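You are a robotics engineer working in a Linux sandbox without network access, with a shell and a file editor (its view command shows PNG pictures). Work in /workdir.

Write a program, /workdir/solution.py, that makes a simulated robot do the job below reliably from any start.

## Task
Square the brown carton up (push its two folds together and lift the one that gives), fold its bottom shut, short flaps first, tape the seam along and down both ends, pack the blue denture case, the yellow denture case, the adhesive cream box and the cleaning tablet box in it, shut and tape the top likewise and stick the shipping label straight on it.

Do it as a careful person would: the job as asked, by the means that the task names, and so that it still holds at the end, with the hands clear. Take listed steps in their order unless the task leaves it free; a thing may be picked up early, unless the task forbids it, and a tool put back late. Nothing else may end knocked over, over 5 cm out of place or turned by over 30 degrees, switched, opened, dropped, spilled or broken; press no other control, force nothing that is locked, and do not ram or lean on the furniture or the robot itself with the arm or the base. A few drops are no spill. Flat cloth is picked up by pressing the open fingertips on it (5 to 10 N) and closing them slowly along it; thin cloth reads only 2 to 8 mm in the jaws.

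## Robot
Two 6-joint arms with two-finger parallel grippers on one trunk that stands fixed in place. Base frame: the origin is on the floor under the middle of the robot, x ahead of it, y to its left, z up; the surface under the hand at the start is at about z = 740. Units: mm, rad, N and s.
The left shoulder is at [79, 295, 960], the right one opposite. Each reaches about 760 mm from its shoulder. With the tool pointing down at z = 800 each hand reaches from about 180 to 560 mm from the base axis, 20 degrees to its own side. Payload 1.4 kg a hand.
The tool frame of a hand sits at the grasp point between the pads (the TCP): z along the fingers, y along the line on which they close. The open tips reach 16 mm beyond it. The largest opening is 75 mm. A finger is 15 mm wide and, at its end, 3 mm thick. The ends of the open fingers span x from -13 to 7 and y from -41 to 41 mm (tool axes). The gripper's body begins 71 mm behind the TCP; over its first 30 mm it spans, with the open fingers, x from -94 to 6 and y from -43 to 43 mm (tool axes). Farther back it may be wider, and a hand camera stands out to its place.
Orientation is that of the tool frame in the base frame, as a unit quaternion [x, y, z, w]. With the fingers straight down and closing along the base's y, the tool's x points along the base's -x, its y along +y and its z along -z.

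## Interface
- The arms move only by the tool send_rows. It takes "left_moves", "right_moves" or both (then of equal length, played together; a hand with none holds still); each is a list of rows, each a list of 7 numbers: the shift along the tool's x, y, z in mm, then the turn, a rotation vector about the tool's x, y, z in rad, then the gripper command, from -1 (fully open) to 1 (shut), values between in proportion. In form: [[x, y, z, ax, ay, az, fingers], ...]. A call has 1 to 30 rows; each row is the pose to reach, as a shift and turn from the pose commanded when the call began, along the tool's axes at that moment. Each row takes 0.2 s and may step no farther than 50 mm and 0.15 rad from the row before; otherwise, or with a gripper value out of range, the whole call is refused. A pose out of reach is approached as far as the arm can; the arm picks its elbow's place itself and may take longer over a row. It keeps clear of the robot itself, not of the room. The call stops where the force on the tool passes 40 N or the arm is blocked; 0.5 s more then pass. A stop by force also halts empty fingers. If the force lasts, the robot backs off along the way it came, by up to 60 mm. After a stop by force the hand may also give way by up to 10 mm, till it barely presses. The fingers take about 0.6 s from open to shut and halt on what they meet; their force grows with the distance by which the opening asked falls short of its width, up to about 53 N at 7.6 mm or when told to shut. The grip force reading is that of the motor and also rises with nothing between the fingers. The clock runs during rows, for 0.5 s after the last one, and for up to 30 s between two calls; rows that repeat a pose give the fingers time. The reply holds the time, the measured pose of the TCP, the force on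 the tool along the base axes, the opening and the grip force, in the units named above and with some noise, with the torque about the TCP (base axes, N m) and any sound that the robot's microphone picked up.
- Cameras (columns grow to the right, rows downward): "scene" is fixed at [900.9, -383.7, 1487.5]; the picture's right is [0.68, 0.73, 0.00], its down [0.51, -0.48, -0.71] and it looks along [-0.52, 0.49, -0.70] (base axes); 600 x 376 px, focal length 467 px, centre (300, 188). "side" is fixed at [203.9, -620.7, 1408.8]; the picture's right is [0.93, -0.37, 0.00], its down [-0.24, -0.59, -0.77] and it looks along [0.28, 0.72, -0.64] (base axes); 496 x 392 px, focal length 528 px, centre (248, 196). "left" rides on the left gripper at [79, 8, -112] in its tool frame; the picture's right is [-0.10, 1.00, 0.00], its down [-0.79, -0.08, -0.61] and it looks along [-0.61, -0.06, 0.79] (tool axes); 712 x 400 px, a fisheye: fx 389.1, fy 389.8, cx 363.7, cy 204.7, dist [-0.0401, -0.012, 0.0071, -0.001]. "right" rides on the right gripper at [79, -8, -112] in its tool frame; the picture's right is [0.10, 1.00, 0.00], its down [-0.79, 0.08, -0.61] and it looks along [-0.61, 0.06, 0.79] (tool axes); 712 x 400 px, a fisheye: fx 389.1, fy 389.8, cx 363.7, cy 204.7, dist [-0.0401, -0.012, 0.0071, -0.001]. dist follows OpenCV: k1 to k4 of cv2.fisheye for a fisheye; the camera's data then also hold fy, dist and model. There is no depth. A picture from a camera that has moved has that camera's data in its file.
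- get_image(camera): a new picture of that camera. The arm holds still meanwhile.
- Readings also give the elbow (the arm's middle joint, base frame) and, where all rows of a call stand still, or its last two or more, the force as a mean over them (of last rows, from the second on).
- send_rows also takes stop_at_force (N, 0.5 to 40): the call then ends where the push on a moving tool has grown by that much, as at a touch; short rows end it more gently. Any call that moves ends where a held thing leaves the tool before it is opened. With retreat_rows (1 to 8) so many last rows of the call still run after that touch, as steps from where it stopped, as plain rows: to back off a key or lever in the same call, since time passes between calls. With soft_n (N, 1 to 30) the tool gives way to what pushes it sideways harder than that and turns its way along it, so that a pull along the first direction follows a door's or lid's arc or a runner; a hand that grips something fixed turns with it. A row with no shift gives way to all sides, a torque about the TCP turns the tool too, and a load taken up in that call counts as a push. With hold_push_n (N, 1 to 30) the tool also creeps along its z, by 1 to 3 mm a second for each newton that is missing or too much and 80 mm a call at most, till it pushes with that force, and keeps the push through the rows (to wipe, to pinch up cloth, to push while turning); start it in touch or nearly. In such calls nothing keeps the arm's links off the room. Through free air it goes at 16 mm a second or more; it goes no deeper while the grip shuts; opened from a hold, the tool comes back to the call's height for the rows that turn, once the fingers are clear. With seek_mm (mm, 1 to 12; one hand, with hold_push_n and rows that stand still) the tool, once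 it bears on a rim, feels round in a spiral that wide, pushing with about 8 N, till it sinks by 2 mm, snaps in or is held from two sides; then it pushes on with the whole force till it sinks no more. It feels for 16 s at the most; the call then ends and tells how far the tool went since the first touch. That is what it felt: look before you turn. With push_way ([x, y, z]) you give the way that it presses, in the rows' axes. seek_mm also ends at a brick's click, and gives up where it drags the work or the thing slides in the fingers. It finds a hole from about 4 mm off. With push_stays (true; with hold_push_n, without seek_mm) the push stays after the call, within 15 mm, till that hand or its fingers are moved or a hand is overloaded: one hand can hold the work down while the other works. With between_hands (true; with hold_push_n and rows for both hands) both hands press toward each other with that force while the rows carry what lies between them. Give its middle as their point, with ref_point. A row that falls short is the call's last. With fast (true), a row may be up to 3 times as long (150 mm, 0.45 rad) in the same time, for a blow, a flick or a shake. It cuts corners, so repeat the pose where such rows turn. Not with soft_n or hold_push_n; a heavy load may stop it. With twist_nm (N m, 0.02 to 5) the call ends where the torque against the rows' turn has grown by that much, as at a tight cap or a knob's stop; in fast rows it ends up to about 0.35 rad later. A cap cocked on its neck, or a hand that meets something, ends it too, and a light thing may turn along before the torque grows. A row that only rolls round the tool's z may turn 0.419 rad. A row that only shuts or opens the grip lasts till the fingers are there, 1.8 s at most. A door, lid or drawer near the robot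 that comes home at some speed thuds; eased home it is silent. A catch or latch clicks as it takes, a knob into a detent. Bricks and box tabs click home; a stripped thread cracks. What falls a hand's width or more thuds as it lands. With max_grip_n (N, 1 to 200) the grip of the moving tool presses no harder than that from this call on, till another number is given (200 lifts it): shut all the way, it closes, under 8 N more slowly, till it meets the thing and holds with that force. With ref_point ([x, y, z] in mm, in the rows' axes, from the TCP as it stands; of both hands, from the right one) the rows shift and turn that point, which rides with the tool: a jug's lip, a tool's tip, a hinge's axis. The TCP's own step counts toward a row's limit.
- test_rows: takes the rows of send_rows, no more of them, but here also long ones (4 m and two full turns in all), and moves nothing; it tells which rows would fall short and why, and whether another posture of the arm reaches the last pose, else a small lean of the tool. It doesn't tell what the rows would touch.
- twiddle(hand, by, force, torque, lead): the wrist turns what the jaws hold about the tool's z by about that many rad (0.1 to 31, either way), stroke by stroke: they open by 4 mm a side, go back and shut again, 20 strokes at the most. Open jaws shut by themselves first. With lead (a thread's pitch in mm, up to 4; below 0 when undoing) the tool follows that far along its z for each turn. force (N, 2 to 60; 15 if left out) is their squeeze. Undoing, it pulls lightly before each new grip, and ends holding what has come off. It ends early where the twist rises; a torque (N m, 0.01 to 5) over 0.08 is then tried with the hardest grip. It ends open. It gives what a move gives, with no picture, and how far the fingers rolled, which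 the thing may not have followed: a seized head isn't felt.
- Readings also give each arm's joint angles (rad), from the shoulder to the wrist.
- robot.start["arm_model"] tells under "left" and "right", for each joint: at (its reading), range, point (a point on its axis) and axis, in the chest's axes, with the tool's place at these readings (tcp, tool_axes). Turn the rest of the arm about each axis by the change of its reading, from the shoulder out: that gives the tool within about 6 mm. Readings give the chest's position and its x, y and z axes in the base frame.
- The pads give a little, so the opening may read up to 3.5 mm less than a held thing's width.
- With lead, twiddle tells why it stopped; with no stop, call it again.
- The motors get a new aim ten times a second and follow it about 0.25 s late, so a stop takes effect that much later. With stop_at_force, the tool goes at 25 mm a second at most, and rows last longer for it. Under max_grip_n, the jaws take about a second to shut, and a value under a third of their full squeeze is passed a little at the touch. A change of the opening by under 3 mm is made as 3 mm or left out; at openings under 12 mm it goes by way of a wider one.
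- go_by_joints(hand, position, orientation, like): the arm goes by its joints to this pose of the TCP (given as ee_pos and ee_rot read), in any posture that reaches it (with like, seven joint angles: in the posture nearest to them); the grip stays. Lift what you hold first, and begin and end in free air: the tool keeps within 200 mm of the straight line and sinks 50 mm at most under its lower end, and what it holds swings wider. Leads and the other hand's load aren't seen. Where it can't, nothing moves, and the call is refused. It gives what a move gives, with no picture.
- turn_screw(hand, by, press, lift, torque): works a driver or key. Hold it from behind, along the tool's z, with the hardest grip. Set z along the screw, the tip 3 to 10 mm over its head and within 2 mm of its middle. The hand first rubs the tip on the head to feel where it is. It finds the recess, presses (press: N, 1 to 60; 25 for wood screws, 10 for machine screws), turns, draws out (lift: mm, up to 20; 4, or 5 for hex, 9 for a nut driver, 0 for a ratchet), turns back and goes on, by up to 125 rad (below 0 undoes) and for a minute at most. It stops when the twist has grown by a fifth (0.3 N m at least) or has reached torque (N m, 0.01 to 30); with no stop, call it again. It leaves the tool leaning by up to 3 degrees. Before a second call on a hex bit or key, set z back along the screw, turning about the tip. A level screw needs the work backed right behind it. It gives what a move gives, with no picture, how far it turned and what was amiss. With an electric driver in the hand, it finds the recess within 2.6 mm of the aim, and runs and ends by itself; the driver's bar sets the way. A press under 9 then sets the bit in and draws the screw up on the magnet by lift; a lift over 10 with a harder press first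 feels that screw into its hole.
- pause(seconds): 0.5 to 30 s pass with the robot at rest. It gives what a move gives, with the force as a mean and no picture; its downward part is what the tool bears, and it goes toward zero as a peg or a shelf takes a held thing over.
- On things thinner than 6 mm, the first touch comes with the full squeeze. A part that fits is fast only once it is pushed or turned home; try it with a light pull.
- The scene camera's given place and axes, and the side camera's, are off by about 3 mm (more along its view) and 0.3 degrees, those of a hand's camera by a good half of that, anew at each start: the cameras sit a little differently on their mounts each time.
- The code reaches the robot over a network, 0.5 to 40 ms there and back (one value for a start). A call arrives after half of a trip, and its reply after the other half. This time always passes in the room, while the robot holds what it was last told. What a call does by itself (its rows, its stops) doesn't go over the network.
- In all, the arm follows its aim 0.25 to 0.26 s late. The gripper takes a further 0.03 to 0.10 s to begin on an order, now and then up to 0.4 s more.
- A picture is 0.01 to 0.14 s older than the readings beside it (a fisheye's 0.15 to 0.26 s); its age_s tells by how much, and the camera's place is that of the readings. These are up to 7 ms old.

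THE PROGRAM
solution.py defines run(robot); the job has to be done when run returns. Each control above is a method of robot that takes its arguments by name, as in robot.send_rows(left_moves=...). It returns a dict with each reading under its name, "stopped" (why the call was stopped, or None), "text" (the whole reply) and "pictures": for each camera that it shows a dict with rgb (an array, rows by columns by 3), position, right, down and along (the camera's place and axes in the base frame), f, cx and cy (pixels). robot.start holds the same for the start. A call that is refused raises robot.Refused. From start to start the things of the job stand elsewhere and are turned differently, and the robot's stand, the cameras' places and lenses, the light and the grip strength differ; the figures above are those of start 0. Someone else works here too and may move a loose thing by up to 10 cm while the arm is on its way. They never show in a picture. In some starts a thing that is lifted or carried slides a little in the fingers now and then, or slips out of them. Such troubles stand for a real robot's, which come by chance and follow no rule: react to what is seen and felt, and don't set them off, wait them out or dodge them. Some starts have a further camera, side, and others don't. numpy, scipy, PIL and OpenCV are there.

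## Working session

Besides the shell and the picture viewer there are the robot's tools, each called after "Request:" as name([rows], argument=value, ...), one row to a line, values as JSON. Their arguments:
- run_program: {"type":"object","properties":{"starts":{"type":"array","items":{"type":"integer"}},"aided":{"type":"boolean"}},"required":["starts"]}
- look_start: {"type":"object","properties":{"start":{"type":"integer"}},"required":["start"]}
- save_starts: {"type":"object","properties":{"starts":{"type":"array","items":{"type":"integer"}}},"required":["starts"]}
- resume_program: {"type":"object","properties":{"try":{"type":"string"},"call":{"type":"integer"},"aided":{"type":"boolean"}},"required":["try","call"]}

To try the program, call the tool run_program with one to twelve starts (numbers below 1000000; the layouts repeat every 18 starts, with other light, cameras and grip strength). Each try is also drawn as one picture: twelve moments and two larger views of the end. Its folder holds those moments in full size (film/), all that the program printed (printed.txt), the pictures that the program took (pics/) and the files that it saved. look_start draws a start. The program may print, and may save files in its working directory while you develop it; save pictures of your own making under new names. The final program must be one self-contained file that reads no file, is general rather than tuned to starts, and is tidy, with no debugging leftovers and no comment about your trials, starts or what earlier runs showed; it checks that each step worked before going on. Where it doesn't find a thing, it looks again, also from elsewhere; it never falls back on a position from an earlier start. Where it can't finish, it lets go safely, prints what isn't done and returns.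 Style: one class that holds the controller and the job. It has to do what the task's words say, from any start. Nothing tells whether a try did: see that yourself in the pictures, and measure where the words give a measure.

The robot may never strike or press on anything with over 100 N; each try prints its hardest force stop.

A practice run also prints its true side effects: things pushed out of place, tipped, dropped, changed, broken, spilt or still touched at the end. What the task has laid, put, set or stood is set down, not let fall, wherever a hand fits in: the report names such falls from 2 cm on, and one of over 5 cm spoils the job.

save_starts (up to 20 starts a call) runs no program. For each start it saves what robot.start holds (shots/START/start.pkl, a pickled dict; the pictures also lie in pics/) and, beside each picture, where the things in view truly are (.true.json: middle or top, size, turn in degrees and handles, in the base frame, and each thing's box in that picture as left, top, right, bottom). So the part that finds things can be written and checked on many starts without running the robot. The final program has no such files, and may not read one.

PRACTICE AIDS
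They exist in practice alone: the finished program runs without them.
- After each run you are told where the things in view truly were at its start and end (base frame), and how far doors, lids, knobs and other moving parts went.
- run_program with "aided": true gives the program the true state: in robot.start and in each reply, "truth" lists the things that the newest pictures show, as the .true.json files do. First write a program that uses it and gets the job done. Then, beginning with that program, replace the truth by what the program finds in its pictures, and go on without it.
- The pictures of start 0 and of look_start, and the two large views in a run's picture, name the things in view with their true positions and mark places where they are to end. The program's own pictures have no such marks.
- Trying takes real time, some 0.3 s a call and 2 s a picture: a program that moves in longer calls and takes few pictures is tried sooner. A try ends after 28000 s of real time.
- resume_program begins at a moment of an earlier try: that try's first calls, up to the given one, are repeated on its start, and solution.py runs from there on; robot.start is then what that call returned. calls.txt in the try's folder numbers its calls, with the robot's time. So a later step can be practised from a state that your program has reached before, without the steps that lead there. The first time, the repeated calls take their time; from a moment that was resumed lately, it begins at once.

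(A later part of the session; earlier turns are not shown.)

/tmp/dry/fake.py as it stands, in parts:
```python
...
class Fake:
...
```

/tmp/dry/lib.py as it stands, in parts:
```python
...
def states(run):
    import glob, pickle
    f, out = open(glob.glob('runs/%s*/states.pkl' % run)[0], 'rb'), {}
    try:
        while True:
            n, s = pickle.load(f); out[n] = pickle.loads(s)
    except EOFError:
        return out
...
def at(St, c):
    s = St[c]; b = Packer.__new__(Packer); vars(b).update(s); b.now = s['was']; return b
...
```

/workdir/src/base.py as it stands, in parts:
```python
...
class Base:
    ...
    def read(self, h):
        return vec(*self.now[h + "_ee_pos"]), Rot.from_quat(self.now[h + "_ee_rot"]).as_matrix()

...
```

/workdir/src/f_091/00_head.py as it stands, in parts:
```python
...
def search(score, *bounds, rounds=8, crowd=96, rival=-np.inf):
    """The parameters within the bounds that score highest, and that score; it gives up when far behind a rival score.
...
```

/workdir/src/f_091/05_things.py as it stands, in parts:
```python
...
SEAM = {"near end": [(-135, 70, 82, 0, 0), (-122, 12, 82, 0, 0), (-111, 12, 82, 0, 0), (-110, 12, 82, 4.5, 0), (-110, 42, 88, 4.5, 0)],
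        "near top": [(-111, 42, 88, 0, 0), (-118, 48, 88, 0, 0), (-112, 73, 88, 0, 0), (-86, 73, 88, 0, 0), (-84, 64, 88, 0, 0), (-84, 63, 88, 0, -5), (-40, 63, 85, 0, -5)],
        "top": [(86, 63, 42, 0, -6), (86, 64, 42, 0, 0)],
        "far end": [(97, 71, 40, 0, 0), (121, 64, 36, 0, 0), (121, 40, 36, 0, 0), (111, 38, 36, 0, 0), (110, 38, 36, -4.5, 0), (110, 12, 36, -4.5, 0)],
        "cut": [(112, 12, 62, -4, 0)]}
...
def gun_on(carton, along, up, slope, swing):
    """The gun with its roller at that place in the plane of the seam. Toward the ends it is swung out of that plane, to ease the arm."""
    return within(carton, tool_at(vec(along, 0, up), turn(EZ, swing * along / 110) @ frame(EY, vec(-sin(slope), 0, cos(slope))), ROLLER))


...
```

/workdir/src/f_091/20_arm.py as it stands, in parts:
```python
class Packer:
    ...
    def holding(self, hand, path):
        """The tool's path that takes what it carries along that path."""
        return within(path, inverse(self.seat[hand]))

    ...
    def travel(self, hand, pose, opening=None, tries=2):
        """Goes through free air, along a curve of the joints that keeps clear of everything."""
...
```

```bash
cd /workdir; python3 dg.py 091 | cut -c1-900; tail -5 runs/091_start91/dbg.txt | cut -c1-200; tail -3 runs/091_start91/calls.txt runs/091_start91/printed.txt; dmesg 2>/dev/null | tail -3
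```

```text
== 91 (L1): Sq92 {MOVED 140 brown carton [ 4. -15. 0.] 1 [294, 242]} G147 Up169 |L192 sh192 mv192 sp210 lo254 ho309 g331 t344
== 93 (L3): Sq90 G144 Up166 |L189 sh189 mv189 sp207 lo249 ho308 g331 t344 <2/3/8/2/1S> Tu441 Tu472 sp500 B515 {526 stopped in row 9 (left hand): the held thing left the tool; the comman} B544 Y577 T606 mv606 T658 C689 |L719 sh719 mv719 lo764 ho820 g842 t855 <2/2/8/2/0S> La952 rg1052 END1081
== 102 (L12): Sq90 G144 Up166 |L189 sh189 mv189 sp207 lo252 ho312 g335 t349 <2/3/8/1/1S> Tu447 {451 left hand out of reach, approached as far as the arm can: row 4 (row 4} {453 left hand out of reach, approached as far as the arm can: row 2 (row 2} 
   !!454 TROUBLE the left arm is stopped on its way
   {458 left hand out of reach, approached as far as the arm can: row 1 (row 1} Tu468 {472 left hand out of reach, approached as far as the arm can: row 2 (row 2} {474 left hand out of reach, approached as far as the arm can: row 2 (row 2} 
   !!475 TROUBLE the left arm is stopped on its way
   Tu488 {492 left hand out of reach, approached as far as the arm can: row 4 (row 4} {494 left hand out of reach, approached as far as the arm can: row 2 (row 2} 
   !!495 TROUBLE the left arm is stopped on its way
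   {499 left hand out of reach, approached as far as the arm can: row 1 (row 1} Tu508 {512 left hand out of reach, approached as far as the arm can: row 3 (row 3} {514 left hand out of reach, approached as far as the arm can: row 2 (row 2} 
   !!515 TROUBLE the left arm is stopped on its way
   
   !!521 FAILED the left arm is stopped on its way
   rg521 END550
== 103 (L13): Sq90 G141 Up163 |L186 sh186 mv186 sp205 lo251 ho306 g328 t341 <2/2/8/2/1S> Tu438 Tu467 {MOVED 490 brown carton [ 4. -16. 0.] -2 [230, 311]} sp495 B510 Y540 mv540 {568 stopped in row 9 (left hand): the held thing left the tool; the comman} Y586 Y619 T652 mv652 T702 mv702 {731 stopped in row 5 (left hand): the held thing left the tool; the comman} T749 C779 mv779 C829 |L858 sh858 mv858 lo903 ho958 g980 t993 <2/2/8/2/2SSS> La1090 rg1189 END1218
== 107 (L17): Sq91 G143 Up166 |L188 sh188 mv188 sp206 lo248 ho303 g325 t338 <2/3/8/1/1S> Tu436 Tu465 {MOVED 488 brown carton [ 6. 22. 0.] 4 [250, 254]} sp493 T508 Y537 B567 mv567 B618 C648 |L676 sh676 mv676 lo721 ho776 g798 t811 <2/2/8/1/1SS> La908 rg1008 END1038
== 108 (L0): Sq92 Sq128 G175 Up197 |L219 sh219 mv219 sp237 lo282 ho337 g359 t372 <2/3/8/1/1S> Tu469 Tu498 sp527 T542 mv542 B589 mv589 B639 Y669 Y701 C732 |L760 sh760 mv760 lo804 ho859 g881 t895 <3/2/8/2/1SS> La995 rg1095 END1124
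== 112 (L4): Sq90 G143 Up165 |L188 sh188 mv188 sp206 lo250 ho306 g328 t341 <2/2/8/1/1S> Tu438 Tu467 sp495 T510 T542 Y572 mv572 B619 B651 C684 |L714 sh714 mv714 lo761 ho816 g838 t854 <2/2/8/1/3SSS> La951 rg1052 END1082
== 114 (L6): Sq91 G143 Up165 |L187 sh187 mv187 sp206 lo250 ho305 g328 t341 <2/3/8/2/0S> Tu440 Tu470 sp499 T514 B543 Y574 C604 |L633 sh633 mv633 sp650 
   !!655 TROUBLE a flap isn't in the jaws
   |L669 sh669 mv669 lo713 ho768 g790 t804 <2/2/8/2/0S> La903 rg1003 END1032
== 115 (L7): Sq90 G146 Up169 |L192 sh192 mv192 sp210 lo252 ho308 g330 t343 <2/3/8/2/1S> Tu441 Tu470 {MOVED 493 brown carton [ 11. -23. 0.] -4 [224, 313]} sp498 T513 B542 mv542 B593 Y625 mv625 {MISSED 73.9} {MOVED 654 yellow denture case [-22. -8. 0.] -8 [425, 66]} Y668 Y701 C731 |L759 sh759 mv759 lo803 ho858 g880 t893 <2/3/8/2/2SS> La990 rg1091 END1120
== 122 (L14): Sq91 G144 Up166 |L189 sh189 mv189 sp207 lo251 ho306 g328 t341 {BLOCKED 412 28.8} {BLOCKED 413 31.3} <2/3/8/1/0> ho432 g454 t467 <2/3/8/1/1S> Tu566 Tu595 {MOVED 618 brown carton [ 22. -25. 0.] -6 [237, 291]} sp623 Y638 {MOVED 665 yellow denture case [ 0. 0. -28.] 0 [283, 229]} B668 T699 mv699 T748 C778 |L806 sh806 mv806 lo852 ho910 g932 t946 <2/3/8/2/2SS> La1044 
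   !!1144 TROUBLE the label isn't straight on the carton
   La1155 
   !!1213 TROUBLE the label isn't straight on the carton
   La1224 
   !!1282 TROUBLE the label isn't straight on the carton
   La1293 
   !!1351 TROUBLE the label isn't straight on the carton
   
   !!1355 FAILED the label isn't straight on the carton
   rg1355 END1384
== 124 (L16): Sq90 {MOVED 137 brown carton [-11. -9. 0.] 0 [293, 241]} G144 Up166 |L188 sh188 mv188 sp206 lo250 ho305 g327 t340 <2/2/8/2/1S> Tu438 Tu467 {MOVED 490 brown carton [ 20. -24. 0.] -6 [229, 304]} sp495 T510 B540 Y570 C600 |L628 sh628 mv628 lo672 ho727 g749 t762 <2/3/8/2/1SS> La859 rg959 END988
== 138 (L12): Sq92 G147 Up169 |L192 sh192 mv192 sp210 lo255 ho313 {BLOCKED 326 27.7} g336 t350 <2/3/8/2/0S> Tu449 {453 left hand out of reach, approached as far as the arm can: row 6 (row 6} {455 left hand out of reach, approached as far as the arm can: row 2 (row 2} 
   !!456 TROUBLE the left arm is stopped on its way
   {460 left hand out of reach, approached as far as the arm can: row 1 (row 1} Tu470 {473 left hand out of reach, approached as far as the arm can: row 7 (row 7} {475 left hand out of reach, approached as far as the arm can: row 2 (row 2} 
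   !!476 TROUBLE the left arm is stopped on its way
   {480 left hand out of reach, approached as far as the arm can: row 1 (row 1} Tu490 {493 left hand out of reach, approached as far as the arm can: row 5 (row 5} {495 left hand out of reach, approached as far as the arm can: row 2 (row 2} 
   !!496 TROUBLE the left arm is stopped on its way
   {500 left hand out of reach, approached as far as the arm can: row 1 (row 1} Tu510 {513 left hand out of reach, approached as far as the arm can: row 3 (row 3} {515 left hand out of reach, approached as far as the arm can: row 2 (row 2} 
   !!516 TROUBLE the left arm is stopped on its way
   {520 left hand out of reach, approached as far as the arm can: row 1 (row 1} 
   !!523 FAILED the left arm is stopped on its way
   rg523 {532 stopped in row 1 (left hand): the force on the tool passed its limit a} END554
  seen 331 carton q89 [409.  19. 857.] 20 err [ 1. -4.  2.] [-0. -0.  0.] shear -0.3 +0 flaps [90. 90. 90. 86.] [ 0. -0.  0.  8.]
STAGE 331 553s take gun
  seen 334 gun q94 [ 1.6 -4.9  0.1]
339 at gun bbf=85 Fbf=90 lbf=90 lw=89 rbf=90 [409.0, 19.0, 900.0] -160 t91 |l [-44. -16. -21.] e [0. 1. 2.] 0 F [0. 0. 0.]
STAGE 344 569s tapetail: option used in invalid context -- 3
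```

```bash
cd /workdir; tail -n3 runs/091_start91/calls.txt; cat runs/091_start91/printed.txt | tail -n 10; free -m; cat /sys/fs/cgroup/memory.events /sys/fs/cgroup/memory.peak 2>/dev/null; python3 - <<'E'
from t_dry import *
import resource,time
St=states('091_start91'); b=at(St,344); b.robot=fake.Fake(1); b.noted=lambda *a:None
print(resource.getrusage(0).ru_maxrss/1e3)
t=time.time(); b.send=lambda *a,**k: True
try: b.travel("left", b.holding("left",gun_on(b.at['carton'],*SEAM["near end"][0][:3],4)),tries=1)
except Exception as e: print(e)
print(time.time()-t,resource.getrusage(0).ru_maxrss/1e3)
E
grep -A45 "STAGE.*label" runs/091_start122/dbg.txt | sed 's/btf=.*rtf=[0-9]*//; s/.size.: [^]]*],//' | cut -c1-130 | head -34
```

```text
342 568.0 s send_rows
343 568.7 s send_rows
344 569.5 s send_rows
               total        used        free      shared  buff/cache   available
Mem:            3984         372        3267          13         587        3611
Swap:              0           0           0
109.824
the left arm is stopped on its way
14.329207420349121 911.784
STAGE 1044 1612s label
label [18.4 35.   5.7  0.7] 15.3
  seen 1047 label q90 [ 7.3 -2.6  0.5]
   label [-4.9  4.2  6. ] -0.5 { 'tilt': 1, 'foot_top_z': [815.0, 828.0]}
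1058 gripped btf=89 Ftf=90 ltf=90 lw=89 [-153.  196.  -25.] t90 |r [-39.   1.   8.] e [0. 1. 1.] 1 F [-2. -1.  1.]
   label [11.8  0.3 83. ] -0.5 { 'tilt': 45, 'foot_top_z': [860.0, 936.0]}
1061 peeled btf=89 Ftf=90 ltf=90 lw=89 [-153.  196.  -25.] t90 |r [ -9.  -3. 111.] e [ 2. -3.  1.] 0 F [-1.  0.  1.]
   label at [52.3  7.4 -6.1] q0
   label [-2.5  3.2 10. ] -1.2 { 'tilt': 0, 'foot_top_z': [840.0, 862.0]}
1081 laid btf=89 Fbf=90 Ftf=90 ltf=90 lw=89 [  1. -70. -51.] t90 |r [-40.   0.  13.] e [1. 0. 5.] 1 F [ 3.  1. -2.]
rub [ 0. -0. 20.] 25.0
1085 dab btf=89 Fbf=90 Ftf=90 ltf=90 lw=89 [  1. -70. -51.] t90 |l [46. 18.  1.] e [-2. -1.  2.] 0 F [ 0.  0. -5.]
1090 dab btf=89 Fbf=90 Ftf=90 ltf=90 lw=89 [  1. -70. -51.] t90 |l [ 49. -21.   0.] e [ 1. -2.  1.] 0 F [ 0.  0. -5.]
1094 dab btf=89 Fbf=90 Ftf=90 ltf=90 lw=89 [  1. -70. -51.] t90 |l [ 22. -19.   0.] e [-2.  0.  1.] 0 F [ 1.  0. -5.]
1099 dab btf=89 Fbf=90 Ftf=90 ltf=89 lw=89 [  1. -70. -51.] t90 |l [27. 19.  1.] e [3. 0. 2.] 0 F [-1.  0. -6.]
   label [-51.2   5.7   6. ] -0.2 { 'tilt': 6, 'foot_top_z': [840.0, 854.0]}
1104 let go btf=89 Ftf=90 ltf=89 lw=89 [  1. -70. -51.] t90 |r [-89.   1.   8.] e [2. 1. 0.] 0 F [-1.  0.  0.]
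rub [  0.    0.  -32.4] 25.0
1110 dab btf=89 Ftf=90 ltf=89 lw=89 [  1. -70. -51.] t90 |l [ 1. 19. -1.] e [1. 0. 0.] 0 F [ 0.  0. -6.]
1115 dab btf=89 Ftf=90 ltf=89 lw=89 [  1. -70. -51.] t90 |l [  2. -20.   0.] e [ 2. -1.  1.] 0 F [-1.  0. -6.]
1120 dab btf=89 Ftf=90 ltf=89 lw=89 [  1. -70. -51.] t90 |l [-26. -18.   0.] e [0. 1. 1.] 0 F [ 0.  0. -5.]
1125 dab btf=89 Ftf=90 ltf=89 lw=89 [  1. -70. -51.] t90 |l [-26.  18.   0.] e [ 0. -1.  1.] 0 F [ 0.  0. -6.]
1129 dab btf=89 Ftf=90 ltf=89 lw=89 [  1. -70. -51.] t90 |l [-50.  18.   0.] e [-1. -1.  1.] 1 F [ 0.  0. -5.]
1134 dab btf=89 Ftf=90 ltf=89 lw=89 [  1. -70. -51.] t90 |l [-49. -20.   0.] e [ 0. -1.  1.] 0 F [ 0.  0. -5.]
  seen 1142 carton q87 [407.  38. 789.] 22 err [ 1. -2.  2.] [ 0. -0.  1.] shear 0.4 -1 flaps [90. 90. 90. 90.] [0. 3. 0. 3.]
   label at [ 58.6 -18.3 -17.8] q0
   label [-125.6 -100.1   92. ] -29.2 { 'tilt': 60, 'foot_top_z': [884.0, 982.0]}
1144 done  [  1. -70. -51.] t90 |r [-119.  -93.  148.] e [0. 1. 0.] 1 F [ 0. -1.  0.]
STAGE 1144 1717s TROUBLE the label isn't straight on the carton
  seen 1155 carton q86 [407.  38. 789.] 22 err [ 3. -2.  2.] [ 0. -0.  0.] shear 0.4 +0 flaps [90. 90. 90. 90.] [0. 3. 0. 7.]
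  seen 1155 gun q94 [ 1.8 -4.8  1.1]
STAGE 1155 1724s label
rub [  -0.     0.  -161.6] 25.0
1159 dab  [ -1. -70. -51.] t90 |l [48. 19. -1.] e [0. 0. 0.] 0 F [ 0.  0. -6.]
```

```bash
cd /workdir; python3 - <<'E'
import glob,re,numpy as np
num=lambda s: np.array(s.replace(',',' ').split(),float)
for d in sorted(glob.glob('runs/08[7-9]_*/dbg.txt')+glob.glob('runs/09*_*/dbg.txt')):
    L=open(d).read().split('\n'); out=[]
    for i,l in enumerate(L):
        m=re.match(r'\d+ (gripped|laid|let go|done) ',l)
        if m and L[i-1].startswith('   label ['):
            p=num(re.search(r'\[(.*?)\]',L[i-1])[1]); r=num(re.search(r'\|r \[(.*?)\]',l)[1]); a=float(re.search(r'\] (\S+) ',L[i-1])[1])
            if m[1]=='laid': out.append('in%d z%d'%(57-(p[0]-r[0]),r[2]))
            if m[1]!='gripped': out.append('%d'%p[0]+(' %.1f°'%a if m[1]=='done' else ''))
    if out: print(d[5:-8].replace('_start',':'),*out[:4],end=' | ')
E
echo; diff <(sed -n '/def stick_label/,$p' src/f_089/80_label.py | grep -v DEV) /dev/null | cut -c1-170; grep get_image runs/091_start122/calls.txt | awk '$1>1055 && $1<1110{print $1}' | tr '\n' ' '
```

```text
087:36 -5 -5 -0.1° | 087:37 0 0 -0.3° | 087:38 0 0 -1.5° | 087:40 -12 -12 -0.6° | 087:46 2 2 -2.8° | 088:51 0 0 -1.5° | 088:56 -2 -2 -1.1° | 088:57 -4 -4 0.1° | 088:63 -6 -6 0.1° | 088:67 -6 -6 0.0° | 088:71 -5 -6 -0.4° | 089:76 -3 -3 -0.1° | 089:77 -2 -2 -0.4° | 089:78 -4 -4 0.1° | 089:80 -7 -7 -0.4° | 089:83 -3 -3 -0.8° | 089:86 -5 -5 -1.1° | 089:88 -5 -5 -2.0° | 089:89 -3 -3 0.6° | 090:100 in16 z13 3 -1 -2 0.4° | 090:103 in20 z12 -2 -29 -29 0.1° | 090:105 in18 z14 0 -5 -5 -1.4° | 090:90 in16 z14 4 -2 -2 -0.4° | 090:92 in14 z15 6 0 0 -0.5° | 090:97 in19 z11 -1 -5 -5 -2.0° | 090:99 in19 z13 -1 -6 -6 -0.7° | 091:103 in18 z13 0 -4 -4 -0.2° | 091:107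 in18 z13 1 -6 -6 -0.7° | 091:108 in15 z13 2 -1 -1 1.2° | 091:112 in17 z11 0 -5 -5 -0.9° | 091:114 in18 z12 0 -4 -4 -1.0° | 091:115 in16 z12 3 -2 -2 -0.8° | 091:122 in19 z13 -2 -51 -125 -29.2° | 091:124 in18 z16 1 -7 -7 -1.1° | 091:93 in18 z12 0 -4 -4 -0.2° | 
1,49d0
<     def stick_label(self):
<         """The right hand peels the label off and lays it on the carton; the left rubs it down."""
<         room, spot = self.room("carton"), within(self.at["carton"], (vec(0, 0, 50), EYE))
<         _, path, laying = self.approach("label", lambda: self.plan_labelling(spot))
<         self.move(right=row(path, 1))
<         self.settle("right")
<         for _ in range(3):
<             self.follow(12, right=row(path, [2, 3]))
<             if self.jaws("right", 0) < 1.2:
<                 break
<             self.jaws("right", 24)
<             path = shifted(path, -7 * self.at["label"][1][:, 0])
<             self.move(right=row(path, 2))
<         self.move(6, right=row(path, [4, 5]))
<         self.make_way("right", laying)
<         self.travel("right", row(laying, 0))
<         self.settle("right")
<         if self.label_at(self.at["label"], self.look("left", *self.offset))[1] > SEEN:
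<             raise RuntimeError("the label stays on its feeder")
<         for k in 1, 2, 3:
<             self.follow(15, right=row(laying, k))
<         still = [self.standing("right")]
< 
<         def rubbing(x, y, roll, along=vec(45, 0), up=0):
<             return within(spot, tool_at(vec(along, 0, up), leaning(x, y, roll)))
< 
<         def score(*lean):
<             return least(self.gaps(self.spheres("left", rubbing(*lean), 40), room, still).min(-1), 25) - abs(lean[0] / 3)[:, 0]
< 
<         lean, best = max((search(score, (-25, 25), (0, 0), (roll - 1, roll + 1), rounds=2) for roll in (0, 180)), key=lambda found: found[1])
<         self.travel("left", rubbing(*lean, 45, 30), 40)
<         for along in 45, 20, -5, -30, -50:
<             if along == -5:
<                 self.jaws("right", 10)
<                 self.move(5, right=row(laying, 4))
<                 self.move(right=withdrawn(self.goal["right"], 60))
<                 self.watch("right", spot[0], self.spheres("left", rubbing(*lean, vec(20, -50)), 40))
<             self.move(left=rubbing(*lean, along, 15))
<             self.settle("left", rounds=1)
<             self.move(5, left=rubbing(*lean, along, -1))
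<             self.press("left", -6 * EZ)
<             self.settle("left", rounds=1)
<             self.relax("left")
<             self.move(left=rubbing(*lean, along, 15))
<         self.load["label"] = within(inverse(self.at["carton"]), spot)
<         views = self.seek("carton")
<         (*_, askew), quality = self.label_at(within(self.at["carton"], self.load["label"]), views)
<         if quality < GLIMPSED or abs(askew) > 6:
<             raise RuntimeError("the label isn't straight on the carton")
1057 1058 1060 1061 1067 1068 1069 1080 1081 1103 1104 
```

```bash
cd /workdir && wc f/*
```

```text
   264   1521  10363 f/00_head.py
   190   1547   9993 f/05_things.py
   122    848   6517 f/10_see.py
   293   1905  16790 f/20_arm.py
   163   1201  10211 f/30_look.py
   119    726   6339 f/35_find.py
   160   1149  10042 f/40_square.py
   224   1192  11929 f/50_close.py
    60    438   3636 f/55_turn.py
   174    949   9187 f/60_gun.py
   152   1150   9610 f/70_pack.py
    96    509   4896 f/80_label.py
    49    232   2596 f/85_job.py
    31    253   1674 f/dev0.py
    82    613   5182 f/dev1.py
  2179  14233 118965 total
```

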